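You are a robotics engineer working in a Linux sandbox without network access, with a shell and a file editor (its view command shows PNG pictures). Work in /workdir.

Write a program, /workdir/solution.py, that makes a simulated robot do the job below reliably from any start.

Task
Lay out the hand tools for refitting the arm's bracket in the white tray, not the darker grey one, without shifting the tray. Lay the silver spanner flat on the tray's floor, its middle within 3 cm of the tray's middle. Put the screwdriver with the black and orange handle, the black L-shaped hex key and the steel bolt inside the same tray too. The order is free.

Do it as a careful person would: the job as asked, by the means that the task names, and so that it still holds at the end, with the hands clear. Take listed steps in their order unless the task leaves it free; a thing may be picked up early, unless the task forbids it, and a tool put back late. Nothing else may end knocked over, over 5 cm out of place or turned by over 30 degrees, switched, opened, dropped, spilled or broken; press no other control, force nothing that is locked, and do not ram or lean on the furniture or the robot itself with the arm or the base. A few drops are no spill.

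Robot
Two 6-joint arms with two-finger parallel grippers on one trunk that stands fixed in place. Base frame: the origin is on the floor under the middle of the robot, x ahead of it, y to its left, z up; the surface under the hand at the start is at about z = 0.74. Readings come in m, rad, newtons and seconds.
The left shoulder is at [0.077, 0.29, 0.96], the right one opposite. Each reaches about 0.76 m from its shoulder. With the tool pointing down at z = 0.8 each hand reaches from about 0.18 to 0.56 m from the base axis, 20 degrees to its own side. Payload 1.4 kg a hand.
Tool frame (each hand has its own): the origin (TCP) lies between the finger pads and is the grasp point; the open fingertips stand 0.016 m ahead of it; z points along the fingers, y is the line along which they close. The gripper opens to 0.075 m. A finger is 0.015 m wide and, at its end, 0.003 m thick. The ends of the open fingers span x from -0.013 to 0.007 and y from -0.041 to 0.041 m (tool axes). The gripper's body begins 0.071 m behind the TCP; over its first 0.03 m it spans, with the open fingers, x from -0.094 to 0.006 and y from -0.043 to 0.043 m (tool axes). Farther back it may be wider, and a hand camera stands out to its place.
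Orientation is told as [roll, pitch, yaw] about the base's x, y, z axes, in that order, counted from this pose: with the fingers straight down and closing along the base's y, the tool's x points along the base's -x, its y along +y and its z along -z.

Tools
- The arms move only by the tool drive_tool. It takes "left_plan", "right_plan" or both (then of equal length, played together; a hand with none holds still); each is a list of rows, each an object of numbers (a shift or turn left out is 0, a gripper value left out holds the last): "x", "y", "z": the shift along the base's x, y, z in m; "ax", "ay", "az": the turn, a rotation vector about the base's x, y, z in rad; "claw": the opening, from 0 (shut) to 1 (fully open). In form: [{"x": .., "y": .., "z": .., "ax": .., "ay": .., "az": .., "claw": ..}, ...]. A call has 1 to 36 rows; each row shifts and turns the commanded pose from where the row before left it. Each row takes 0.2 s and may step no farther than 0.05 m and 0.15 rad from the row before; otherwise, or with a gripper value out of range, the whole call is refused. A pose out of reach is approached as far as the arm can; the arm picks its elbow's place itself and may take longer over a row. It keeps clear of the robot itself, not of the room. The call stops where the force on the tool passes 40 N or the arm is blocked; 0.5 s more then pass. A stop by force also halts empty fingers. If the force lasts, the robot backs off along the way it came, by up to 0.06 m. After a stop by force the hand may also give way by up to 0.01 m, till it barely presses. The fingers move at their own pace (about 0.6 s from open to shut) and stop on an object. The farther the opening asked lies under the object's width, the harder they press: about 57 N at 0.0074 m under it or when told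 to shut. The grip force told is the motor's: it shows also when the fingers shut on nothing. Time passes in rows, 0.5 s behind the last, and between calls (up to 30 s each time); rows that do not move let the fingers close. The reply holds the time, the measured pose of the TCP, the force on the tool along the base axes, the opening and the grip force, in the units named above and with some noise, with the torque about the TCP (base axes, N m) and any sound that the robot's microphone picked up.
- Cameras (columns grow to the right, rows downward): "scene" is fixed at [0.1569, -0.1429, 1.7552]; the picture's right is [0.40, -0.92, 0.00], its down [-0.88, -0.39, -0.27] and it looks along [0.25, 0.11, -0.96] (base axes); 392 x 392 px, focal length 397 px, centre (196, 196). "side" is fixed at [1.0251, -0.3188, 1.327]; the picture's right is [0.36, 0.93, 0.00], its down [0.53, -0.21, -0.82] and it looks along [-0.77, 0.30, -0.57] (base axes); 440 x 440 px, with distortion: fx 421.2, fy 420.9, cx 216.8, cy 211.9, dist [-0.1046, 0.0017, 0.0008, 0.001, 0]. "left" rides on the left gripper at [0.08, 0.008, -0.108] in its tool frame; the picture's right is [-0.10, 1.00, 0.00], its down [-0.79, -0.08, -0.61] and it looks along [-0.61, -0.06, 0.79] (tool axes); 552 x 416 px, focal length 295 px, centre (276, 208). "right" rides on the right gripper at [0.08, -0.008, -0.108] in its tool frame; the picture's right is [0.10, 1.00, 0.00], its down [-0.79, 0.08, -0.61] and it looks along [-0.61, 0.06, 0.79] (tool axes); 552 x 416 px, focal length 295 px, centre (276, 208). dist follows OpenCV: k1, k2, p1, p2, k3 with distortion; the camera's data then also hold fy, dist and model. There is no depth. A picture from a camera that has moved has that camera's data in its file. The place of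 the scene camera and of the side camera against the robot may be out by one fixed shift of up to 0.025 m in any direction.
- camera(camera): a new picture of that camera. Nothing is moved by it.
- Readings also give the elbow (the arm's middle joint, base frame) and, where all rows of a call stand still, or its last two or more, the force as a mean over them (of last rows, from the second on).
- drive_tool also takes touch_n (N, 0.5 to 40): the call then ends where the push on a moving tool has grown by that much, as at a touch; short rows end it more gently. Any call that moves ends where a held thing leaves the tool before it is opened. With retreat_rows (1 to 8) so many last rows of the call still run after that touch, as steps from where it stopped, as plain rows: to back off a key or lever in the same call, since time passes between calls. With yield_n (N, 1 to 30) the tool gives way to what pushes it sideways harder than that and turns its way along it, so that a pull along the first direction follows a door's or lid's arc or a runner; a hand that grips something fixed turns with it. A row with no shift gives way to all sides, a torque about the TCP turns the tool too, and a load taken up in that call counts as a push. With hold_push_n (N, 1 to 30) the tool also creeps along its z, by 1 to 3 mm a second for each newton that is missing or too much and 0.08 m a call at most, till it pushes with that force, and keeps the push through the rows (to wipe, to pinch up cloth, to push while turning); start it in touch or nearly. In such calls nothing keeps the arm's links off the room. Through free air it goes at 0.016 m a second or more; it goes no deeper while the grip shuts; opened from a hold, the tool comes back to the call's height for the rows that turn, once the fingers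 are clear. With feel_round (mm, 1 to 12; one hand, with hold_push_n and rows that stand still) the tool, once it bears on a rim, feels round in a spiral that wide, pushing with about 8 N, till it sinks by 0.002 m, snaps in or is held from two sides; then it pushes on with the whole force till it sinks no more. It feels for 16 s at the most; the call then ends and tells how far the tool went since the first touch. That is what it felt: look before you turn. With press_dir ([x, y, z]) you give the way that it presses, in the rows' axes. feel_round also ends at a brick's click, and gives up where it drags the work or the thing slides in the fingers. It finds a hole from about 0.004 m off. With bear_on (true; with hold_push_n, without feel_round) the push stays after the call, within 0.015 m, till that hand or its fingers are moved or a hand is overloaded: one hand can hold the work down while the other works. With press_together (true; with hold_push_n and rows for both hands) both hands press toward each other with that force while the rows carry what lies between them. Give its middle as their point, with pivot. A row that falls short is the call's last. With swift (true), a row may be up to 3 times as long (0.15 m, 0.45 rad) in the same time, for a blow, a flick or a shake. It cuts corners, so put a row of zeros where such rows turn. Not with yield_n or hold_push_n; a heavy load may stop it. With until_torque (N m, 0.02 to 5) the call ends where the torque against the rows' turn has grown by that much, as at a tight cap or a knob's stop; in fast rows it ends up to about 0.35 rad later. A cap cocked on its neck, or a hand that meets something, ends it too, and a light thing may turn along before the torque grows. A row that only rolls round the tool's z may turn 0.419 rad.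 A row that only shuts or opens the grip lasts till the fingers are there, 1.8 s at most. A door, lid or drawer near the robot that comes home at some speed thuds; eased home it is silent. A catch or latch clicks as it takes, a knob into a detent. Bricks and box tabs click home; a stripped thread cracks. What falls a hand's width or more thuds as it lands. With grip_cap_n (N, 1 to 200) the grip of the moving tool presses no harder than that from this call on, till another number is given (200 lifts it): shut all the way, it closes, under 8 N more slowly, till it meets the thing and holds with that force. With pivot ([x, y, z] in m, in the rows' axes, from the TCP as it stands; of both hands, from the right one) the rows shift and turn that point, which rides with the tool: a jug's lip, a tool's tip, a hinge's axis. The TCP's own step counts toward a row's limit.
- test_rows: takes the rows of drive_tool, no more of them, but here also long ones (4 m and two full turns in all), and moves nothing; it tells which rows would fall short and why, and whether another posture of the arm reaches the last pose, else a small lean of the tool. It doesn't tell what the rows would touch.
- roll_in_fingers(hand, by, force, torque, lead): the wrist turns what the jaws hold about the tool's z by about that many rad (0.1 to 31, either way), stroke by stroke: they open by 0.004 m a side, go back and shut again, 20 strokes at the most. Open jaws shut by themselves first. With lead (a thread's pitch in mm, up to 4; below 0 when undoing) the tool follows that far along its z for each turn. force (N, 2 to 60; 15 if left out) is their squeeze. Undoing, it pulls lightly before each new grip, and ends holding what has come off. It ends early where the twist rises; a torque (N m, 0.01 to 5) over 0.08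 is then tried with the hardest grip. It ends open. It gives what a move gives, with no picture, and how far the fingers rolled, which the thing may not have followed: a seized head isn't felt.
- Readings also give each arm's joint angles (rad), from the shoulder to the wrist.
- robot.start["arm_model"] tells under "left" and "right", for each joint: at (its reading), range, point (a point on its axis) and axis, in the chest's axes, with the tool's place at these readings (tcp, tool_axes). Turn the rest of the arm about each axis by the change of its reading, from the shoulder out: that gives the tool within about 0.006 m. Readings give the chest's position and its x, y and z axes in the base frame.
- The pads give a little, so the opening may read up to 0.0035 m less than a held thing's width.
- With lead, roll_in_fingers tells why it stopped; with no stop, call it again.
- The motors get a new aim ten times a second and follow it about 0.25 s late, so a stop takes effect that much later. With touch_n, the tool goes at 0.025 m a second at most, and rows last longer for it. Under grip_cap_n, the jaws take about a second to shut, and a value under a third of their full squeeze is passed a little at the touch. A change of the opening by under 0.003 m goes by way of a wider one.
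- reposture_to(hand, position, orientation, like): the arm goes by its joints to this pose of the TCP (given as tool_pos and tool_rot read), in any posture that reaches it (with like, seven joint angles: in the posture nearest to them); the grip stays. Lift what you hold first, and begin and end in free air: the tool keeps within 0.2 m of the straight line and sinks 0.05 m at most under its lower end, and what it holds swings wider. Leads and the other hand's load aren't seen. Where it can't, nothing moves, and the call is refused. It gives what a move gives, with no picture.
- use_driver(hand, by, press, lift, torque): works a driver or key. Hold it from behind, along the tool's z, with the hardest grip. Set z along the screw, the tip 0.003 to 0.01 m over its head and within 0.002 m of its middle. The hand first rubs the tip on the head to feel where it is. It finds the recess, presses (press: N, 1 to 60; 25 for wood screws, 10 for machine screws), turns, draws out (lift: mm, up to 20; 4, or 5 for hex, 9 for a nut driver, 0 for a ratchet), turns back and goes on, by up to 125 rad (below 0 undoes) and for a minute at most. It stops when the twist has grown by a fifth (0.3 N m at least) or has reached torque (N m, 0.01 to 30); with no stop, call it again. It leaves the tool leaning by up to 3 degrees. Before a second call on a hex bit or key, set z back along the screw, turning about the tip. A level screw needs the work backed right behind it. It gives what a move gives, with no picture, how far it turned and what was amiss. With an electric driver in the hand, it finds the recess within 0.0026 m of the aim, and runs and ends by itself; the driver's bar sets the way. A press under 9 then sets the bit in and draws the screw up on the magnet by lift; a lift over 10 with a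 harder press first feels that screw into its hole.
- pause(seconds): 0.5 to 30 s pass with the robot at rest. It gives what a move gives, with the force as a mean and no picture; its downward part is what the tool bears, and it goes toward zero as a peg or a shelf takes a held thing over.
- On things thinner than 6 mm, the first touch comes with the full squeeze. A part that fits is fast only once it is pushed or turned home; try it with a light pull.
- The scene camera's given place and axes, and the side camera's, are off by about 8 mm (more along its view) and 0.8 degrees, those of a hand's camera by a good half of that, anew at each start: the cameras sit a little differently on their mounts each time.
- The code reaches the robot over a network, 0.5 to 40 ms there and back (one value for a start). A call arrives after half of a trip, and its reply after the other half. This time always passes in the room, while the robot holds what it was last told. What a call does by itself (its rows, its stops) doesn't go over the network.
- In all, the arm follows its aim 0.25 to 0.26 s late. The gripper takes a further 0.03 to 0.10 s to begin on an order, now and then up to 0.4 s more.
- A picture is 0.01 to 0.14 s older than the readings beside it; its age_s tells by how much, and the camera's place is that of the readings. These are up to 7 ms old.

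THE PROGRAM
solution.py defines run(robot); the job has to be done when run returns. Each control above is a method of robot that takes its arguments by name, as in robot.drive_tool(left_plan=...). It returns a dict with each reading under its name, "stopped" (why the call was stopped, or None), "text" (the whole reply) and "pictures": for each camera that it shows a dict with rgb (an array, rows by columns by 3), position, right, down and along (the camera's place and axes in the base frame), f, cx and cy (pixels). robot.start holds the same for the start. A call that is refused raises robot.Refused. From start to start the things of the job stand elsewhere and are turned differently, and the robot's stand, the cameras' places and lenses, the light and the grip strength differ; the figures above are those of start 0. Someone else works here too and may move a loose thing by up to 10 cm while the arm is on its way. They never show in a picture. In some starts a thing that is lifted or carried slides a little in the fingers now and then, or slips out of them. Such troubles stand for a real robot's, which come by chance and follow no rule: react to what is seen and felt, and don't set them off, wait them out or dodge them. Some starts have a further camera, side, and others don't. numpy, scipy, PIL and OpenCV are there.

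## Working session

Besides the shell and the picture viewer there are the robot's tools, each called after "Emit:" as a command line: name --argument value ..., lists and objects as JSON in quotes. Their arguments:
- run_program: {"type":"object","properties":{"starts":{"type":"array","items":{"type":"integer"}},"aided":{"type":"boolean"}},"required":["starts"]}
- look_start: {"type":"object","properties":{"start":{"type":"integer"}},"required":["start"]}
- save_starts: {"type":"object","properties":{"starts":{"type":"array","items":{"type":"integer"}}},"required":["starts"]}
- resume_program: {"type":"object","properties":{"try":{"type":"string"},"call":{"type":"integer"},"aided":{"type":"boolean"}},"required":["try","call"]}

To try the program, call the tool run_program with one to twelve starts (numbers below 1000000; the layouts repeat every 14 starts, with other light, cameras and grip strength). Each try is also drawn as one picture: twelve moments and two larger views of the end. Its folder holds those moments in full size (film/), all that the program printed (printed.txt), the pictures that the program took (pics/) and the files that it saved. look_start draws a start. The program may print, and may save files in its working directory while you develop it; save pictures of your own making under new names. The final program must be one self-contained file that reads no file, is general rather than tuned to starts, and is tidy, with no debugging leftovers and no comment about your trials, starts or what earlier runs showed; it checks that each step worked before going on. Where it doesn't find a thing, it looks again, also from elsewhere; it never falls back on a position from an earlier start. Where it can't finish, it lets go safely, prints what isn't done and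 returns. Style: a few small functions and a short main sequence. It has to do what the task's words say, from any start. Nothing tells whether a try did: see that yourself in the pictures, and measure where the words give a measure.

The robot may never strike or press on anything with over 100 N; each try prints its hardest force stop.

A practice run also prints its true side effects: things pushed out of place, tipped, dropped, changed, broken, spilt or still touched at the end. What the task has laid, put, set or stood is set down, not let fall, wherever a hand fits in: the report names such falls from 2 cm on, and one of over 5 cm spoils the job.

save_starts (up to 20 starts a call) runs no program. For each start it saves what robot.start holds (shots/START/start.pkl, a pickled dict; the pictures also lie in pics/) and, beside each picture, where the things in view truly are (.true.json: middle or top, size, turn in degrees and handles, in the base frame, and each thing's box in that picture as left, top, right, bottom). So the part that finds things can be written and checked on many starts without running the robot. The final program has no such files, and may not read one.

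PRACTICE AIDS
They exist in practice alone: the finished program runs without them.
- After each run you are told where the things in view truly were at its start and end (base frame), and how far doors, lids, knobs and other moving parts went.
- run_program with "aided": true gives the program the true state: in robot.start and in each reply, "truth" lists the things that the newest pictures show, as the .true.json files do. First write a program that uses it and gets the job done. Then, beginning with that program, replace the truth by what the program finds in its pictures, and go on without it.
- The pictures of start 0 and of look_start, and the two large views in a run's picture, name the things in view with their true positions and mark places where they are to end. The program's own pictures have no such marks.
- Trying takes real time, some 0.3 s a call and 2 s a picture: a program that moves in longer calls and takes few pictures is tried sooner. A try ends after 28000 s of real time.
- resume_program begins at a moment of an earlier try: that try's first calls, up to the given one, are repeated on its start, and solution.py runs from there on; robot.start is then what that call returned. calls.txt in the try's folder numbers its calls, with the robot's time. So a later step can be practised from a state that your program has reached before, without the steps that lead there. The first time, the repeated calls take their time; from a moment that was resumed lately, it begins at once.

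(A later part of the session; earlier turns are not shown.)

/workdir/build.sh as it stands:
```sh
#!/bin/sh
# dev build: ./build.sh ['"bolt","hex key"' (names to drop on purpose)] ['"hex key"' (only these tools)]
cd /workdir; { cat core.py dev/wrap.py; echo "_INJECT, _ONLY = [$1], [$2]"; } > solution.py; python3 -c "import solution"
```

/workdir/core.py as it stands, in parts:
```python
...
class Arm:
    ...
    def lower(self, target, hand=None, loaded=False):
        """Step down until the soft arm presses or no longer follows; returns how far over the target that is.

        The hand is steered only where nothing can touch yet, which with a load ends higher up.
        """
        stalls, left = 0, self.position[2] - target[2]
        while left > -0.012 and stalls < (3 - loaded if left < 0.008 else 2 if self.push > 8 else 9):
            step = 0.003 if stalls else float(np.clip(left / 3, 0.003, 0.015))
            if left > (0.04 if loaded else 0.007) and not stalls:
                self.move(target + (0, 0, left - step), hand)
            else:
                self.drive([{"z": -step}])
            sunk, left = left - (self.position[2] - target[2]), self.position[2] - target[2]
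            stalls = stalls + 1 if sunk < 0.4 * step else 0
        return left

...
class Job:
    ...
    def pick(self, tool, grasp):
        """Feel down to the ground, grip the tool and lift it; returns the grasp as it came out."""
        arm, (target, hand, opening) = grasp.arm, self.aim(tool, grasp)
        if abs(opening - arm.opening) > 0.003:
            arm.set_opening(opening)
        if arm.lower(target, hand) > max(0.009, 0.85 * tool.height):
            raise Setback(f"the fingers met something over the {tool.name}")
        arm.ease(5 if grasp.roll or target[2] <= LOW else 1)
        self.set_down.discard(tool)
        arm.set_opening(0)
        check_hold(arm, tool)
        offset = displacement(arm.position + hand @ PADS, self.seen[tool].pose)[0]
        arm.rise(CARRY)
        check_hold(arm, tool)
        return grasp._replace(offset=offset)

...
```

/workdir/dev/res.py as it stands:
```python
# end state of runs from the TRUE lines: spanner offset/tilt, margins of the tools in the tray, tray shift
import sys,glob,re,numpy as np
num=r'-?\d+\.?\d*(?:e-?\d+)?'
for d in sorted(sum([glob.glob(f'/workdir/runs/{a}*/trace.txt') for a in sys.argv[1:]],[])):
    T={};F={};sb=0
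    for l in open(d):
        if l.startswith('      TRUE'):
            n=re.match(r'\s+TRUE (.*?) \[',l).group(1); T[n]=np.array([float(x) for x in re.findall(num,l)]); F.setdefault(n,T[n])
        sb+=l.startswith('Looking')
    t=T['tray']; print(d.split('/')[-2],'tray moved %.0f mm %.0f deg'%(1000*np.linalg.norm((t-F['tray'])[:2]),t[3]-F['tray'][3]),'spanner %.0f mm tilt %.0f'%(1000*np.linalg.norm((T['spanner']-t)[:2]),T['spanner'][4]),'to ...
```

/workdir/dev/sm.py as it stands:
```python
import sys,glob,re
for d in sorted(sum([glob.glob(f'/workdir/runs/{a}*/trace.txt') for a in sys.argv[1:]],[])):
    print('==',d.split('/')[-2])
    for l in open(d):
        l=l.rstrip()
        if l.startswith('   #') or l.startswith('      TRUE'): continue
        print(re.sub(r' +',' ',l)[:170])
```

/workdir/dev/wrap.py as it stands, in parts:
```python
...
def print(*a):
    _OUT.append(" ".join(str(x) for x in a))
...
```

Emit:
run_program --starts '[24,26,28,29,30,31,32]' --aided true

```text
start 24: the program ran to its end; ended at 288 s after 236 calls; force stops 0; side effects: none; picture: runs/024_start24/film.png
truly, at the start (base frame, m): spanner middle [0.513, -0.327, 0.744], turned 0.0 degrees; white tray top [0.55, -0.03, 0.743], turned -90.0 degrees; cross screwdriver middle [0.453, 0.338, 0.755], turned 94.0 degrees; white tray middle [0.55, -0.03, 0.757], turned -90.0 degrees; hex key middle [0.279, -0.237, 0.742], turned 136.0 degrees; bolt middle [0.383, 0.008, 0.749], turned 151.0 degrees; red wooden block middle [0.58, 0.27, 0.76], turned -110.0 degrees; yellow wooden block middle [0.68, 0.24, 0.76], turned -76.0 degrees
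truly, at the end (base frame, m): spanner middle [0.547, -0.03, 0.748], turned 62.0 degrees; white tray top [0.548, -0.03, 0.743], turned -90.0 degrees; cross screwdriver middle [0.484, -0.015, 0.759], turned -100.0 degrees; white tray middle [0.548, -0.03, 0.757], turned -90.0 degrees; hex key middle [0.588, -0.099, 0.746], turned -90.0 degrees; bolt middle [0.543, 0.045, 0.753], turned -106.0 degrees; green wooden block middle [0.57, 0.45, 0.76], turned -59.0 degrees; red wooden block middle [0.58, 0.27, 0.76], turned -110.0 degrees; small cup middle [0.589, -0.488, 0.78], turned -110.0 degrees; yellow pole clamp middle [0.209, -0.55, 0.618], slid to -0.0 (shut -0.547, open 0.514); blue wooden block middle [0.63, 0.35, 0.76], turned -93.0 degrees; yellow corn tub middle [0.58, 0.57, 0.768], turned -60.0 degrees
truly, parts that move: yellow pole clamp slides from -547 (shut) to 514 (open) mm: -0 at the start, -0 to -0 on the way, -0 at the end; microphone mute button slides from 0 (shut) to 2 (open) mm: -0 at the start, -0 to -0 on the way, -0 at the end
['All done: the four tools lie in the white tray']

start 26: the program ran to its end; ended at 280 s after 238 calls; force stops 0; side effects: none; picture: runs/024_start26/film.png
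truly, at the start (base frame, m): spanner middle [0.402, -0.256, 0.744], turned 0.0 degrees; white tray top [0.569, 0.005, 0.743], turned 90.0 degrees; cross screwdriver middle [0.434, 0.283, 0.755], turned -63.0 degrees; white tray middle [0.569, 0.005, 0.757], turned 90.0 degrees; hex key middle [0.357, -0.045, 0.742], turned -12.0 degrees; bolt middle [0.32, 0.196, 0.749], turned -25.0 degrees; red wooden block middle [0.58, 0.32, 0.76], turned -110.0 degrees
truly, at the end (base frame, m): spanner middle [0.567, 0.009, 0.748], turned 61.0 degrees; white tray top [0.569, 0.005, 0.743], turned 90.0 degrees; cross screwdriver middle [0.494, -0.02, 0.759], turned -101.0 degrees; white tray middle [0.569, 0.005, 0.757], turned 90.0 degrees; hex key middle [0.59, -0.069, 0.746], turned 20.0 degrees; bolt middle [0.555, 0.089, 0.753], turned 89.0 degrees; red wooden block middle [0.58, 0.32, 0.76], turned -110.0 degrees; small cup middle [0.589, -0.438, 0.78], turned -110.0 degrees; green wooden block middle [0.57, 0.5, 0.76], turned -59.0 degrees; blue wooden block middle [0.63, 0.4, 0.76], turned -93.0 degrees
truly, parts that move: yellow pole clamp slides from -547 (shut) to 514 (open) mm: -0 at the start, -0 to -0 on the way, -0 at the end
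['All done: the four tools lie in the white tray']

start 28: the program ran to its end; ended at 286 s after 246 calls; force stops 0; side effects: none; picture: runs/024_start28/film.png
truly, at the start (base frame, m): spanner middle [0.459, -0.34, 0.744], turned 0.0 degrees; white tray top [0.495, 0.017, 0.743], turned 90.0 degrees; cross screwdriver middle [0.377, 0.291, 0.755], turned -22.0 degrees; white tray middle [0.495, 0.017, 0.757], turned 90.0 degrees; hex key middle [0.268, -0.066, 0.742], turned 162.0 degrees; bolt middle [0.303, 0.147, 0.749], turned 44.0 degrees; red wooden block middle [0.53, 0.27, 0.76], turned -110.0 degrees; yellow wooden block middle [0.63, 0.24, 0.76], turned -76.0 degrees; blue wooden block middle [0.58, 0.35, 0.76], turned -93.0 degrees; green wooden block middle [0.52, 0.45, 0.76], turned -59.0 degrees
truly, at the end (base frame, m): spanner middle [0.499, 0.026, 0.748], turned 62.0 degrees; white tray top [0.495, 0.017, 0.743], turned 90.0 degrees; cross screwdriver middle [0.434, 0.032, 0.759], turned -103.0 degrees; white tray middle [0.495, 0.017, 0.757], turned 90.0 degrees; hex key middle [0.532, -0.049, 0.746], turned 90.0 degrees; bolt middle [0.495, 0.101, 0.753], turned -101.0 degrees; green wooden block middle [0.52, 0.45, 0.76], turned -59.0 degrees; red wooden block middle [0.53, 0.27, 0.76], turned -110.0 degrees; small cup middle [0.539, -0.488, 0.78], turned -110.0 degrees; blue wooden block middle [0.58, 0.35, 0.76], turned -93.0 degrees; yellow corn tub middle [0.53, 0.57, 0.768], turned -60.0 degrees; yellow wooden block middle [0.63, 0.24, 0.76], turned -76.0 degrees
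truly, parts that move: microphone mute button slides from 0 (shut) to 2 (open) mm: -0 at the start, -0 to -0 on the way, -0 at the end
['All done: the four tools lie in the white tray']

start 29: the program ran to its end; ended at 337 s after 270 calls; force stops 0; side effects: none; picture: runs/024_start29/film.png
truly, at the start (base frame, m): spanner middle [0.359, -0.29, 0.744], turned 0.0 degrees; white tray top [0.49, -0.072, 0.743], turned 81.0 degrees; cross screwdriver middle [0.45, 0.157, 0.755], turned 13.0 degrees; white tray middle [0.49, -0.072, 0.757], turned 81.0 degrees; hex key middle [0.212, -0.123, 0.742], turned 73.0 degrees; bolt middle [0.242, 0.013, 0.749], turned 104.0 degrees; small cup middle [0.539, -0.488, 0.78], turned -110.0 degrees; foam windscreen middle [0.72, -0.167, 0.777], turned -26.0 degrees; red wooden block middle [0.53, 0.27, 0.76], turned -110.0 degrees
truly, at the end (base frame, m): spanner middle [0.492, -0.071, 0.748], turned 70.0 degrees; white tray top [0.49, -0.072, 0.743], turned 81.0 degrees; cross screwdriver middle [0.441, -0.053, 0.759], turned -98.0 degrees; white tray middle [0.49, -0.072, 0.757], turned 81.0 degrees; hex key middle [0.529, -0.137, 0.746], turned -90.0 degrees; bolt middle [0.552, -0.042, 0.753], turned 58.0 degrees; green wooden block middle [0.52, 0.45, 0.76], turned -59.0 degrees; red wooden block middle [0.53, 0.27, 0.76], turned -110.0 degrees; small cup middle [0.539, -0.488, 0.78], turned -110.0 degrees; blue wooden block middle [0.58, 0.35, 0.76], turned -93.0 degrees; yellow corn tub middle [0.53, 0.57, 0.768], turned -60.0 degrees; yellow pole clamp middle [0.159, -0.55, 0.618], slid to -0.0 (shut -0.547, open 0.514); yellow wooden block middle [0.63, 0.24, 0.76], turned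 -76.0 degrees
truly, parts that move: microphone mute button slides from 0 (shut) to 2 (open) mm: -0 at the start, -0 to -0 on the way, -0 at the end; yellow pole clamp slides from -547 (shut) to 514 (open) mm: -0 at the start, -0 to -0 on the way, -0 at the end
['hex key is not in the fingers.', 'All done: the four tools lie in the white tray']

start 30: the program ran to its end; ended at 414 s after 327 calls; force stops 0; side effects: none; picture: runs/024_start30/film.png
truly, at the start (base frame, m): spanner middle [0.467, -0.272, 0.744], turned 0.0 degrees; white tray top [0.546, 0.026, 0.743], turned 82.0 degrees; cross screwdriver middle [0.401, 0.341, 0.755], turned -156.0 degrees; white tray middle [0.546, 0.026, 0.757], turned 82.0 degrees; hex key middle [0.323, -0.087, 0.742], turned -66.0 degrees; bolt middle [0.284, 0.225, 0.749], turned 71.0 degrees; yellow pole clamp middle [0.209, -0.5, 0.618], slid to -0.0 (shut -0.547, open 0.514); small cup middle [0.589, -0.438, 0.78], turned -110.0 degrees; red wooden block middle [0.58, 0.32, 0.76], turned -110.0 degrees
truly, at the end (base frame, m): spanner middle [0.538, 0.009, 0.748], turned 70.0 degrees; white tray top [0.543, 0.025, 0.743], turned 83.0 degrees; cross screwdriver middle [0.483, 0.037, 0.759], turned -100.0 degrees; white tray middle [0.543, 0.025, 0.757], turned 83.0 degrees; hex key middle [0.588, -0.051, 0.746], turned -140.0 degrees; bolt middle [0.617, 0.118, 0.753], turned 120.0 degrees; red wooden block middle [0.58, 0.32, 0.76], turned -110.0 degrees; small cup middle [0.589, -0.438, 0.78], turned -110.0 degrees; green wooden block middle [0.57, 0.5, 0.76], turned -59.0 degrees; yellow pole clamp middle [0.209, -0.5, 0.618], slid to -0.0 (shut -0.547, open 0.514); blue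 wooden block middle [0.63, 0.4, 0.76], turned -93.0 degrees
truly, parts that move: yellow pole clamp slides from -547 (shut) to 514 (open) mm: -0 at the start, -0 to -0 on the way, -0 at the end; microphone mute button slides from 0 (shut) to 2 (open) mm: -0 at the start, -0 to -0 on the way, -0 at the end
['spanner did not come to lie in its place.', 'All done: the four tools lie in the white tray']

start 31: the program ran to its end; ended at 292 s after 243 calls; force stops 0; side effects: none; picture: runs/024_start31/film.png
truly, at the start (base frame, m): spanner middle [0.535, -0.213, 0.744], turned 0.0 degrees; white tray top [0.535, -0.021, 0.743], turned -85.0 degrees; cross screwdriver middle [0.359, 0.309, 0.755], turned -177.0 degrees; white tray middle [0.535, -0.021, 0.757], turned -85.0 degrees; hex key middle [0.289, -0.135, 0.742], turned 160.0 degrees; bolt middle [0.41, 0.211, 0.749], turned 47.0 degrees; red wooden block middle [0.58, 0.32, 0.76], turned -110.0 degrees; yellow pole clamp middle [0.209, -0.5, 0.618], slid to -0.0 (shut -0.547, open 0.514); small cup middle [0.589, -0.438, 0.78], turned -110.0 degrees; yellow wooden block middle [0.68, 0.29, 0.76], turned -76.0 degrees; blue wooden block middle [0.63, 0.4, 0.76], turned -93.0 degrees; green wooden block middle [0.57, 0.5, 0.76], turned -59.0 degrees
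truly, at the end (base frame, m): spanner middle [0.535, -0.026, 0.748], turned 71.0 degrees; white tray top [0.531, -0.021, 0.743], turned -86.0 degrees; cross screwdriver middle [0.489, -0.032, 0.759], turned -99.0 degrees; white tray middle [0.531, -0.021, 0.757], turned -86.0 degrees; hex key middle [0.577, -0.088, 0.746], turned 90.0 degrees; bolt middle [0.455, 0.061, 0.753], turned -102.0 degrees; red wooden block middle [0.58, 0.32, 0.76], turned -110.0 degrees; small cup middle [0.589, -0.438, 0.78], turned -110.0 degrees; green wooden block middle [0.57, 0.5, 0.76], turned -59.0 degrees; blue wooden block middle [0.63, 0.4, 0.76], turned -93.0 degrees
truly, parts that move: yellow pole clamp slides from -547 (shut) to 514 (open) mm: -0 at the start, -0 to -0 on the way, -0 at the end; microphone mute button slides from 0 (shut) to 2 (open) mm: -0 at the start, -0 to -0 on the way, -0 at the end
['All done: the four tools lie in the white tray']

start 32: the program ran to its end; ended at 378 s after 277 calls; force stops 0; side effects: none; picture: runs/024_start32/film.png
truly, at the start (base frame, m): spanner middle [0.614, -0.445, 0.744], turned 0.0 degrees; white tray top [0.592, -0.059, 0.743], turned -85.0 degrees; cross screwdriver middle [0.439, 0.166, 0.755], turned -21.0 degrees; white tray middle [0.592, -0.059, 0.757], turned -85.0 degrees; hex key middle [0.367, -0.222, 0.742], turned -52.0 degrees; bolt middle [0.329, -0.001, 0.749], turned 46.0 degrees; yellow pole clamp middle [0.259, -0.6, 0.618], slid to -0.0 (shut -0.547, open 0.514); clamp thumb screw middle [0.25, -0.63, 0.617], turned to 0.0 degrees (shut 0.0, open 180.0)
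truly, at the end (base frame, m): spanner middle [0.597, -0.056, 0.748], turned 70.0 degrees; white tray top [0.591, -0.059, 0.743], turned -85.0 degrees; cross screwdriver middle [0.533, -0.062, 0.759], turned -88.0 degrees; white tray middle [0.591, -0.059, 0.757], turned -85.0 degrees; hex key middle [0.613, -0.137, 0.746], turned 20.0 degrees; bolt middle [0.578, 0.022, 0.753], turned -81.0 degrees; green wooden block middle [0.62, 0.4, 0.76], turned -59.0 degrees; yellow pole clamp middle [0.259, -0.6, 0.618], slid to -0.0 (shut -0.547, open 0.514)
truly, parts that move: yellow pole clamp slides from -547 (shut) to 514 (open) mm: -0 at the start, -0 to -0 on the way, -0 at the end; clamp thumb screw turns from 0 (shut) to 180 (open) degrees: 0 at the start, 0 to 0 on the way, 0 at the end; microphone mute button slides from 0 (shut) to 2 (open) mm: -0 at the start, -0 to -0 on the way, -0 at the end
['right arm was stopped: stopped in row 7 (right', 'All done: the four tools lie in the white tray']
```

```bash
cd /workdir; python3 dev/res.py 024; grep -B14 -A6 "Looking" runs/024_start32/trace.txt | cut -c1-330; echo; python3 dev/sm.py 024_start30 | cut -c1-170 | grep -B7 -A18 Looking
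```

```text
024_start24 tray moved 2 mm 0 deg spanner 0 mm tilt 1 tops [0.754, 0.775, 0.749, 0.761] setbacks 0
024_start26 tray moved 0 mm 0 deg spanner 4 mm tilt 1 tops [0.753, 0.775, 0.75, 0.761] setbacks 0
024_start28 tray moved 0 mm 0 deg spanner 11 mm tilt 1 tops [0.754, 0.775, 0.749, 0.762] setbacks 0
024_start29 tray moved 0 mm 0 deg spanner 3 mm tilt 1 tops [0.753, 0.775, 0.749, 0.762] setbacks 1
024_start30 tray moved 2 mm 1 deg spanner 17 mm tilt 1 tops [0.754, 0.78, 0.75, 0.761] setbacks 1
024_start31 tray moved 4 mm -1 deg spanner 7 mm tilt 1 tops [0.753, 0.775, 0.749, 0.761] setbacks 0
024_start32 tray moved 0 mm 0 deg spanner 6 mm tilt 1 tops [0.753, 0.775, 0.75, 0.761] setbacks 1
look spanner 0.81 [ 0.6188 -0.4457 -0.01    1.    ] tray [ 0.5918 -0.0609 -1.4873]
   #121 t161.2 r 1 [0.0019, 0.0026, -0.015] {}  -> [0.5875, -0.4478, 0.7969] [0.04, -0.567, -0.077] F [-2.2, 0.8, 2.4] op 0.0337 0.1  
   #122 t162.0 r 1 [-0.0046, 0.0025, -0.0136] {}  -> [0.5825, -0.4435, 0.7818] [0.042, -0.551, -0.073] F [-5.6, 2.6, 1.8] op 0.0337 0.2  
   #123 t162.8 r 1 [0.0004, -0.0018, -0.0086] {}  -> [0.5825, -0.4443, 0.7741] [0.044, -0.55, -0.073] F [0.2, 0.2, 1.8] op 0.0337 0.1  
   #124 t163.5 r 1 [0.0004, -0.001, -0.006] {}  -> [0.5833, -0.445, 0.7686] [0.031, -0.552, -0.063] F [-2.3, 0.7, 2.9] op 0.0337 0.0  
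   #125 t164.2 r 1 [-0.0004, -0.0003, -0.0042] {}  -> [0.581, -0.4458, 0.7611] [0.037, -0.539, -0.068] F [-1.3, 0.8, 1.8] op 0.0337 0.2  
   #126 t164.9 r 1 [0, 0, -0.003] {}  -> [0.5802, -0.4452, 0.7577] [0.038, -0.536, -0.068] F [-1.6, 0.6, 2.2] op 0.0337 0.0  
   #127 t165.6 r 1 [0, 0, -0.003] {}  -> [0.5807, -0.4452, 0.757] [0.037, -0.538, -0.066] F [-2.8, 0.9, 2.2] op 0.0337 0.1  
   #128 t166.3 r 1 [0, 0, -0.003] {}  -> [0.5803, -0.4464, 0.757] [0.037, -0.538, -0.068] F [-0.6, 1.6, 2.2] op 0.0337 0.1  
   #129 t167.0 r 1 [0, 0, -0.003] {}  -> [0.5804, -0.4457, 0.7566] [0.037, -0.536, -0.068] F [-5.6, 1.7, 4.4] op 0.0337 0.0  
down 0.0006
   #130 t167.9 r 1 [0, 0, 0] {} 0.0 -> [0.5835, -0.4463, 0.7571] [0.031, -0.55, -0.065] F [-3.6, 0.9, 2.9] op 0.0118 54.5  
   #131 t170.2 r 7 [0.0, 0.0, 0.1139] {}  -> [0.5784, -0.4445, 0.8449] [0.042, -0.511, -0.072] F [1.4, 0.2, 0.0] op 0.0 37.1 stopped in row 7 (right hand): the held thing left the tool; the commanded pose is now the measured one 
      TRUE spanner [0.599, -0.441, 0.744] yaw 0.0 tilt 1 [0.738, 0.749]
Looking again: the right arm was stopped: stopped in row 7 (right hand): the held thing left the tool; the commanded pose is now the measured one.
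   #132 t171.1 r 2 [0.0, 0.0, 0.0261] {}  -> [0.5755, -0.4441, 0.8582] [0.049, -0.489, -0.075] F [-2.3, 0.5, -4.7] op 0.0 36.8  
   #133 t171.8 r 1 [0.0, 0.0, 0.0128] {}  -> [0.577, -0.4447, 0.8727] [0.049, -0.49, -0.075] F [-3.2, 1.4, -4.0] op 0.0 37.1  
   #134 t174.9 r 13 [-0.307, 0.0847, 0.1173] {} 1.0 -> [0.2727, -0.3625, 1.0002] [0.005, -0.019, -0.051] F [2.6, -2.8, 0.0] op 0.0747 0.1  
   #135 t177.0 r 8 [-0.0227, 0.1925, -0.0102] {} 1.0 -> [0.2448, -0.1673, 0.9925] [0.002, 0.021, -0.045] F [-3.9, -2.4, -3.7] op 0.0747 0.0  
   #137 picture 18 right
   #138 t179.7 r 6 [0.145, 0.0173, -0.0324] {} 1.0 -> [0.3891, -0.1479, 0.9604] [0.002, 0.009, -0.054] F [-8.6, -3.4, -2.8] op 0.0747 0.1  

plan spanner right 0 [ 0. 32. 0.] -12.0 [0.5441 0.026 1.2217 1. ]
look spanner 0.96 [ 0.4672 -0.2733 0. 1. ] tray [0.5451 0.037 1.4253]
look spanner 0.8 [ 0.4652 -0.2723 -0.04 1. ] tray [0.5451 0.025 1.452 ]
down 0.003
held spanner right 0.0 [ 0. 32. 0.] -12.0 [0.5441 0.026 1.2217 1. ]
landed 0.0096
look spanner 0.88 [0.5636 0.0445 1.2617 1. ] tray [0.5421 0.036 1.452 ]
Looking again: the spanner did not come to lie in its place.
tray 0.67 [0.5426 0.0224 1.4421 1. ]
find spanner 0.17* 0.56* 0.91* 0.91* 0.38* 0.71* 0.83* 0.43* [0.562 0.0262 1.2017 1. ]
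find screwdriver 0.07* 0.00* 0.00* 0.00* 0.80* 0.88* 0.89* 0.96* [ 0.4458 0.3599 -2.7427 1. ]
find hex key 0.86* 0.83* 0.90* 0.13* 0.05* 0.67* 0.59* 0.79* [ 0.5783 -0.0419 -2.4635 1. ]
find bolt 0.00* 0.52* 0.49* 0.73* 0.91* 1.02* 0.19 0.00* [0.6156 0.1074 2.2044 1. ]
plan screwdriver left 0 [180. 0. 0.] 0.0 [ 0.4994 0.0784 -1.7453 1. ]
look screwdriver 0.97 [ 0.4513 0.3649 -2.7327 1. ] tray [0.5396 0.0174 1.4421]
look screwdriver 0.84 [ 0.4478 0.3669 -2.7227 1. ] tray [0.5426 0.0294 1.4421]
down -0.0008
held screwdriver left 0.0 [180. 0. 0.] 0.0 [ 0.4994 0.0784 -1.7453 1. ]
landed 0.0051
look screwdriver 0.98 [ 0.4944 0.0789 -1.7353 1. ] tray [0.5426 0.0164 1.4421]
tray 0.61 [0.5424 0.0195 1.4429 1. ]
find spanner 0.22* 0.49* 0.91* 0.90* 0.41* 0.68* 0.84* 0.45* [0.5623 0.0254 1.2017 1. ]
find screwdriver 0.30* 0.98* 0.35* 0.89* 0.58* 0.93* 0.82* 0.74* [ 0.4947 0.0828 -1.7653 1. ]
find hex key 0.87* 0.85* 0.90* 0.14* 0.05* 0.62* 0.66* 0.77* [ 0.5783 -0.0421 -2.4635 1. ]
find bolt 0.00* 0.35* 0.42* 0.66* 0.92* 1.00* 0.16* 0.00* [0.6158 0.1083 2.2144 1. ]
plan spanner right -0.042 [ 0. 32. 0.] 0.0 [0.5424 0.0195 1.2217 1. ]
```

```bash
cd /workdir && awk '/^held spanner/{f=1} f{print} /^look spanner/{if(f){n++; f=0}}' runs/024_start30/trace.txt | cut -c1-175 | grep -v picture | sed 's/ {} *//' | head -90; python3 dev/sm.py 024_start30 | cut -c1-170 | tail -18
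```

```text
held spanner right 0.0 [ 0. 32.  0.] -12.0 [0.5441 0.026  1.2217 1.    ]
   #141 t182.5 r 18 [0.0838, 0.2929, -0.0009]-> [0.5427, 0.018, 0.8814] [-0.281, -0.559, 1.4] F [-2.0, -1.2, -0.6] op 0.0124 50.5  
      TRUE spanner [0.546, 0.018, 0.862] yaw 71.0 tilt 12 [0.853, 0.87]
   #142 t183.8 r 4 [-0.0026, 0.0013, -0.0754]-> [0.5402, 0.0197, 0.8106] [-0.283, -0.548, 1.412] F [-0.8, -0.9, 1.0] op 0.0124 49.9  
      TRUE spanner [0.544, 0.019, 0.791] yaw 72.0 tilt 12 [0.782, 0.8]
   #143 t184.5 r 1 [-0.0001, -0.0004, -0.015]-> [0.5389, 0.0203, 0.7937] [-0.281, -0.541, 1.41] F [-4.7, -3.5, 1.2] op 0.0124 49.3  
      TRUE spanner [0.543, 0.02, 0.774] yaw 72.0 tilt 12 [0.764, 0.784]
   #144 t185.3 r 1 [0, 0, -0.0116]-> [0.5394, 0.0208, 0.7838] [-0.284, -0.544, 1.412] F [0.3, -0.6, 2.1] op 0.0124 50.1  
      TRUE spanner [0.544, 0.02, 0.764] yaw 72.0 tilt 12 [0.754, 0.774]
   #145 t186.0 r 1 [0, 0, -0.0083]-> [0.5389, 0.021, 0.7753] [-0.283, -0.542, 1.41] F [-1.3, -1.6, 0.7] op 0.0124 50.1  
      TRUE spanner [0.543, 0.02, 0.756] yaw 72.0 tilt 12 [0.746, 0.766]
   #146 t186.8 r 1 [0, 0, -0.0054]-> [0.54, 0.0212, 0.7708] [-0.286, -0.546, 1.412] F [-1.8, -2.0, 1.0] op 0.0124 50.2  
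      TRUE spanner [0.544, 0.021, 0.752] yaw 72.0 tilt 12 [0.742, 0.761]
   #147 t187.5 r 1 [0, 0, -0.0039]-> [0.5418, 0.0221, 0.7705] [-0.293, -0.551, 1.417] F [-0.8, -0.4, 1.6] op 0.0124 50.6  
      TRUE spanner [0.546, 0.022, 0.751] yaw 72.0 tilt 13 [0.742, 0.76]
   #148 t188.2 r 1 [0, 0, -0.003]-> [0.5437, 0.0233, 0.7696] [-0.302, -0.559, 1.421] F [0.2, 0.3, 2.0] op 0.0124 49.8  
      TRUE spanner [0.548, 0.023, 0.75] yaw 72.0 tilt 13 [0.742, 0.759]
   #149 t189.0 r 1 [0, 0, -0.003]-> [0.5446, 0.023, 0.7692] [-0.305, -0.56, 1.421] F [-8.1, -5.0, 4.8] op 0.0124 50.3  
   #150 t189.7 r 1 [0, 0, -0.003]-> [0.5446, 0.0231, 0.7691] [-0.305, -0.562, 1.422] F [-4.3, -2.9, 5.7] op 0.0124 49.9  
   #151 t190.4 r 1 [0, 0, -0.003]-> [0.5448, 0.0236, 0.7689] [-0.307, -0.562, 1.423] F [-5.5, -3.3, 5.4] op 0.0124 49.6  
   #152 t191.2 r 1 [0, 0, -0.003]-> [0.5464, 0.0252, 0.7689] [-0.314, -0.567, 1.426] F [-5.1, -4.1, 5.3] op 0.0124 50.3  
      TRUE spanner [0.551, 0.025, 0.75] yaw 72.0 tilt 13 [0.742, 0.758]
   #153 t191.9 r 1 [0, 0, -0.003]-> [0.5502, 0.0278, 0.7685] [-0.326, -0.578, 1.435] F [-6.6, -3.3, 6.0] op 0.0124 49.5  
      TRUE spanner [0.555, 0.028, 0.75] yaw 71.0 tilt 13 [0.742, 0.758]
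   #154 t192.7 r 1 [0, 0, -0.003]-> [0.5511, 0.0272, 0.7689] [-0.328, -0.578, 1.434] F [-1.7, -2.5, 7.4] op 0.0124 50.2  
   #155 t193.4 r 1 [0, 0, -0.003]-> [0.5532, 0.0301, 0.7686] [-0.342, -0.588, 1.443] F [-3.7, -3.7, 6.8] op 0.0124 49.5  
      TRUE spanner [0.559, 0.03, 0.75] yaw 71.0 tilt 14 [0.742, 0.758]
landed 0.0096
   #156 t194.1 r 1 [0, 0, 0.003]-> [0.5535, 0.0298, 0.7689] [-0.342, -0.588, 1.442] F [-2.7, -1.1, 6.1] op 0.0124 49.4  
   #157 t194.9 r 1 [0, 0, 0.003]-> [0.5534, 0.0301, 0.7691] [-0.342, -0.588, 1.443] F [-0.3, -0.9, 4.9] op 0.0124 50.0  
   #158 t195.6 r 1 [0, 0, 0.003]-> [0.5533, 0.0303, 0.7692] [-0.342, -0.588, 1.443] F [-2.0, -0.8, 4.3] op 0.0124 50.2  
   #159 t196.3 r 1 [0, 0, 0.003]-> [0.5533, 0.0303, 0.7694] [-0.342, -0.588, 1.443] F [1.6, 0.2, 2.5] op 0.0124 50.2  
   #160 t197.1 r 1 [0, 0, 0.003]-> [0.5533, 0.0303, 0.7698] [-0.344, -0.588, 1.443] F [5.9, 2.8, 1.2] op 0.0124 50.2  
   #161 t198.6 r 1 [0, 0, 0]0.35200000000000004 -> [0.5564, 0.0305, 0.7718] [-0.358, -0.595, 1.449] F [3.3, 1.3, -0.1] op 0.0265 0.0  ["right hand out of reach, approached
      TRUE spanner [0.559, 0.031, 0.748] yaw 71.0 tilt 1 [0.742, 0.753]
   #162 t199.9 r 4 [0.0, 0.0, 0.0592]-> [0.5382, 0.0191, 0.7979] [-0.33, -0.576, 1.435] F [5.4, 3.0, -3.0] op 0.0265 0.3  
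   #163 t200.8 r 2 [0.0, 0.0, 0.0331]-> [0.5393, 0.0191, 0.8331] [-0.333, -0.577, 1.437] F [-1.0, -1.2, -2.3] op 0.0265 0.2  
   #164 t202.4 r 5 [-0.0335, -0.0391, 0.0099]1.0 -> [0.5068, -0.0186, 0.8487] [-0.246, -0.316, 1.342] F [0.3, 0.3, -1.5] op 0.0747 0.0  
look spanner 0.88 [0.5636 0.0445 1.2617 1.    ] tray [0.5421 0.036  1.452 ]
held spanner right -0.042 [ 0. 32.  0.] 0.0 [0.5424 0.0195 1.2217 1.    ]
   #282 t369.0 r 2 [-0.016, -0.0192, -0.0042]-> [0.5236, -0.0246, 0.8689] [-0.033, -0.556, 1.278] F [10.5, 5.1, 0.9] op 0.012 50.4  
      TRUE spanner [0.534, 0.012, 0.85] yaw 71.0 tilt 1 [0.844, 0.856]
   #283 t370.4 r 4 [0.0018, -0.0026, -0.0629]-> [0.5291, -0.0267, 0.8201] [-0.066, -0.585, 1.286] F [-1.3, -0.8, 0.6] op 0.012 50.0  
      TRUE spanner [0.541, 0.01, 0.804] yaw 70.0 tilt 2 [0.798, 0.81]
   #284 t371.1 r 1 [-0.0037, -0.0005, -0.015]-> [0.5243, -0.0277, 0.8028] [-0.037, -0.567, 1.269] F [-7.4, -3.8, 1.0] op 0.012 50.3  
      TRUE spanner [0.537, 0.008, 0.786] yaw 70.0 tilt 0 [0.781, 0.791]
   #285 t371.8 r 1 [0.0011, 0.0005, -0.0146]-> [0.5259, -0.0279, 0.7897] [-0.035, -0.567, 1.267] F [-6.3, -1.5, 0.9] op 0.012 49.6  
      TRUE spanner [0.538, 0.009, 0.773] yaw 70.0 tilt 0 [0.768, 0.778]
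   #286 t372.6 r 1 [0, 0, -0.0102]-> [0.5266, -0.0273, 0.7798] [-0.035, -0.567, 1.267] F [-1.7, -0.3, 1.7] op 0.012 50.5  
      TRUE spanner [0.539, 0.009, 0.763] yaw 70.0 tilt 0 [0.757, 0.768]
   #287 t373.3 r 1 [0, 0, -0.0069]-> [0.5263, -0.0265, 0.7737] [-0.037, -0.567, 1.269] F [-5.7, -2.0, 1.6] op 0.012 50.3  
      TRUE spanner [0.539, 0.009, 0.757] yaw 70.0 tilt 0 [0.752, 0.762]
   #288 t374.1 r 1 [0, 0, -0.0049]-> [0.5263, -0.0275, 0.7676] [-0.033, -0.566, 1.265] F [-1.3, -0.2, 1.5] op 0.012 50.3  
      TRUE spanner [0.538, 0.009, 0.75] yaw 70.0 tilt 1 [0.745, 0.756]
   #289 t374.8 r 1 [0, 0, -0.003]-> [0.5273, -0.0268, 0.7658] [-0.037, -0.569, 1.267] F [-1.9, -0.3, 0.8] op 0.012 50.1  
      TRUE spanner [0.54, 0.01, 0.749] yaw 70.0 tilt 0 [0.744, 0.754]
   #290 t375.5 r 1 [0, 0, -0.003]-> [0.5273, -0.0268, 0.765] [-0.037, -0.569, 1.267] F [-2.6, -0.1, 1.7] op 0.012 49.7  
   #291 t376.3 r 1 [0, 0, -0.003]-> [0.5288, -0.0265, 0.7651] [-0.04, -0.573, 1.269] F [0.8, 1.3, 1.7] op 0.012 49.6  
landed 0.0061
   #292 t377.0 r 1 [0, 0, 0.003]-> [0.5287, -0.0265, 0.7653] [-0.04, -0.573, 1.271] F [-0.7, -0.3, 2.4] op 0.012 50.0  
   #293 t377.7 r 1 [0, 0, 0.003]-> [0.5287, -0.0264, 0.7655] [-0.04, -0.573, 1.271] F [0.8, 0.6, 1.1] op 0.012 50.0  
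   #294 t378.5 r 1 [0, 0, 0.003]-> [0.5287, -0.0261, 0.7658] [-0.04, -0.573, 1.271] F [1.2, -0.1, 0.3] op 0.012 50.2  
   #295 t379.2 r 1 [0, 0, 0.003]-> [0.5285, -0.0261, 0.7659] [-0.04, -0.573, 1.271] F [0.8, 1.0, -0.3] op 0.012 50.1  
   #296 t380.0 r 1 [0, 0, 0.003]-> [0.5274, -0.0256, 0.7659] [-0.038, -0.571, 1.271] F [-3.4, -0.7, -1.7] op 0.012 50.0  
   #297 t380.8 r 1 [0, 0, 0.003]-> [0.5262, -0.0271, 0.7666] [-0.033, -0.566, 1.266] F [8.4, 4.3, -3.8] op 0.012 49.9  
      TRUE spanner [0.538, 0.009, 0.748] yaw 70.0 tilt 1 [0.742, 0.754]
   #298 t381.7 r 1 [0, 0, 0]0.34666666666666673 -> [0.5262, -0.0272, 0.7661] [-0.031, -0.566, 1.266] F [2.8, 2.0, -2.1] op 0.0258 0.1  
   #299 t383.1 r 4 [0.0, 0.0, 0.0649]-> [0.5244, -0.0273, 0.8279] [-0.023, -0.557, 1.261] F [2.9, 0.7, -1.4] op 0.0258 0.1  
   #300 t384.5 r 2 [-0.0087, -0.0267, 0.0023]1.0 -> [0.5166, -0.0529, 0.8338] [-0.04, -0.569, 1.272] F [5.0, 2.9, -0.4] op 0.0745 0.0  
look spanner 0.95 [0.5434 0.019  1.2517 1.    ] tray [0.5414 0.0225 1.4563]
find spanner 0.22* 0.49* 0.91* 0.90* 0.41* 0.68* 0.84* 0.45* [0.5623 0.0254 1.2017 1. ]
find screwdriver 0.30* 0.98* 0.35* 0.89* 0.58* 0.93* 0.82* 0.74* [ 0.4947 0.0828 -1.7653 1. ]
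find hex key 0.87* 0.85* 0.90* 0.14* 0.05* 0.62* 0.66* 0.77* [ 0.5783 -0.0421 -2.4635 1. ]
find bolt 0.00* 0.35* 0.42* 0.66* 0.92* 1.00* 0.16* 0.00* [0.6158 0.1083 2.2144 1. ]
plan spanner right -0.042 [ 0. 32. 0.] 0.0 [0.5424 0.0195 1.2217 1. ]
look spanner 0.97 [0.5623 0.0434 1.2717 1. ] tray [0.5394 0.0235 1.4629]
look spanner 0.96 [0.5613 0.0414 1.2517 1. ] tray [0.5424 0.0225 1.4496]
down 0.0053
held spanner right -0.042 [ 0. 32. 0.] 0.0 [0.5424 0.0195 1.2217 1. ]
landed 0.0061
look spanner 0.95 [0.5434 0.019 1.2517 1. ] tray [0.5414 0.0225 1.4563]
tray 0.6 [0.5429 0.0225 1.4434 1. ]
find spanner 0.36* 0.73* 0.73 0.94* 0.26* 0.81* 0.84* 0.70* [0.5417 0.0073 1.2217 1. ]
find screwdriver 0.45* 0.95* 0.33* 0.91* 0.60* 0.92* 0.81* 0.77* [ 0.4942 0.0845 -1.7753 1. ]
find hex key 0.89* 0.77* 0.90* 0.17* 0.05* 0.66* 0.64* 0.84* [ 0.5784 -0.0424 -2.4535 1. ]
find bolt 0.00* 0.42* 0.40* 0.70* 0.95* 1.02* 0.23* 0.00* [0.6152 0.1078 2.2344 1. ]
All done: the four tools lie in the white tray.
cal {'right': (array([1.594 , 1.5805, 0.2449]), array([ 0.1231, 0.8207, -2.5281])), 'left': (array([2.5839, 2.9576, 4.032 ]), array([-1.2631, 4.6122, -1.0394]))} cpu 109.
```

```bash
cd /workdir && python3 - <<'EOF'
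s=open('core.py').read()
a='''        while left > -0.012 and stalls < (3 - loaded if left < 0.008 else 2 if self.push > 8 else 9):'''
b='''        while left > -0.012 and stalls < (3 - loaded if left < 0.008 else 2 if self.push > min(8, 450 * left) else 9):'''
assert a in s
open('core.py','w').write(s.replace(a,b))
EOF
awk 'length>120{print FILENAME": "FNR}' core.py; ./build.sh; python3 - <<'EOF'
# would the new rule have stopped any logged descent early, in mid-air?
import glob,re,numpy as np
num=r'-?\d+\.?\d*(?:e-?\d+)?'
for f in sorted(glob.glob('/workdir/runs/0[12]*/trace.txt')):
    if int(f.split('/')[-2][:3])<16: continue
    seq=[]
    for l in open(f):
        m=re.match(r'\s+#(\d+) t\S+ [lr] \d+ \[(.*?)\].*-> \[(.*?)\].* F \[(.*?)\]',l)
        if m: seq.append((int(m[1]),*[[float(x) for x in m[k].split(',')] for k in(2,3,4)]))
        elif l.startswith(('look','plan','held')): seq=[]
        elif l.startswith(('down','landed')):
            left=float(l.split()[1]); zt=seq[-1][2][2]-left; st=0
            for p,q in zip(seq,seq[1:]):
                st=st+1 if p[2][2]-q[2][2]<0.4*-q[1][2] else 0; lf=q[2][2]-zt
                if st>=2 and lf>=0.008 and q[3][2]>min(8,450*lf) and q is not seq[-1]:
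                    print(f.split('/')[-2],l.strip(),'would stop at #%d left %.4f F %.1f, %d calls early'%(q[0],lf,q[3][2],seq[-1][0]-q[0])); break
EOF
```

```text
016_start2 landed 0.0121 would stop at #66 left 0.0126 F 5.9, 3 calls early
016_start2 landed 0.0089 would stop at #166 left 0.0093 F 5.5, 4 calls early
016_start9 down 0.0087 would stop at #42 left 0.0093 F 4.9, 4 calls early
016_start9 landed 0.0071 would stop at #117 left 0.0081 F 3.7, 1 calls early
017_start3 landed 0.0089 would stop at #312 left 0.0094 F 5.4, 3 calls early
020_start1 down 0.0113 would stop at #359 left 0.0118 F 5.4, 3 calls early
020_start1 landed 0.0115 would stop at #385 left 0.0125 F 6.3, 2 calls early
020_start3 down 0.012 would stop at #110 left 0.0125 F 6.3, 3 calls early
020_start3 landed 0.0081 would stop at #529 left 0.0094 F 4.6, 5 calls early
020_start7 landed 0.0122 would stop at #405 left 0.0130 F 6.3, 2 calls early
021_start6 landed 0.0087 would stop at #385 left 0.0090 F 7.0, 2 calls early
022_start17 landed 0.0038 would stop at #114 left 0.0085 F 4.1, 3 calls early
022_start17 landed 0.0082 would stop at #157 left 0.0086 F 4.4, 7 calls early
022_start25 landed 0.0084 would stop at #260 left 0.0091 F 4.9, 3 calls early
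023_start20 landed 0.009 would stop at #189 left 0.0094 F 5.3, 3 calls early
023_start21 landed 0.0104 would stop at #195 left 0.0110 F 7.0, 2 calls early
023_start22 down 0.0084 would stop at #74 left 0.0091 F 4.8, 4 calls early
024_start30 landed 0.0127 would stop at #59 left 0.0131 F 7.0, 1 calls early
024_start30 landed 0.0096 would stop at #149 left 0.0102 F 4.8, 6 calls early
024_start31 landed 0.0084 would stop at #155 left 0.0088 F 5.2, 3 calls early
```

```bash
cd /workdir && sed -i 's/max(0.009, 0.85 \* tool.height)/max(0.0105, 0.85 * tool.height)/' core.py && ./build.sh
```

```text
(no output)
```

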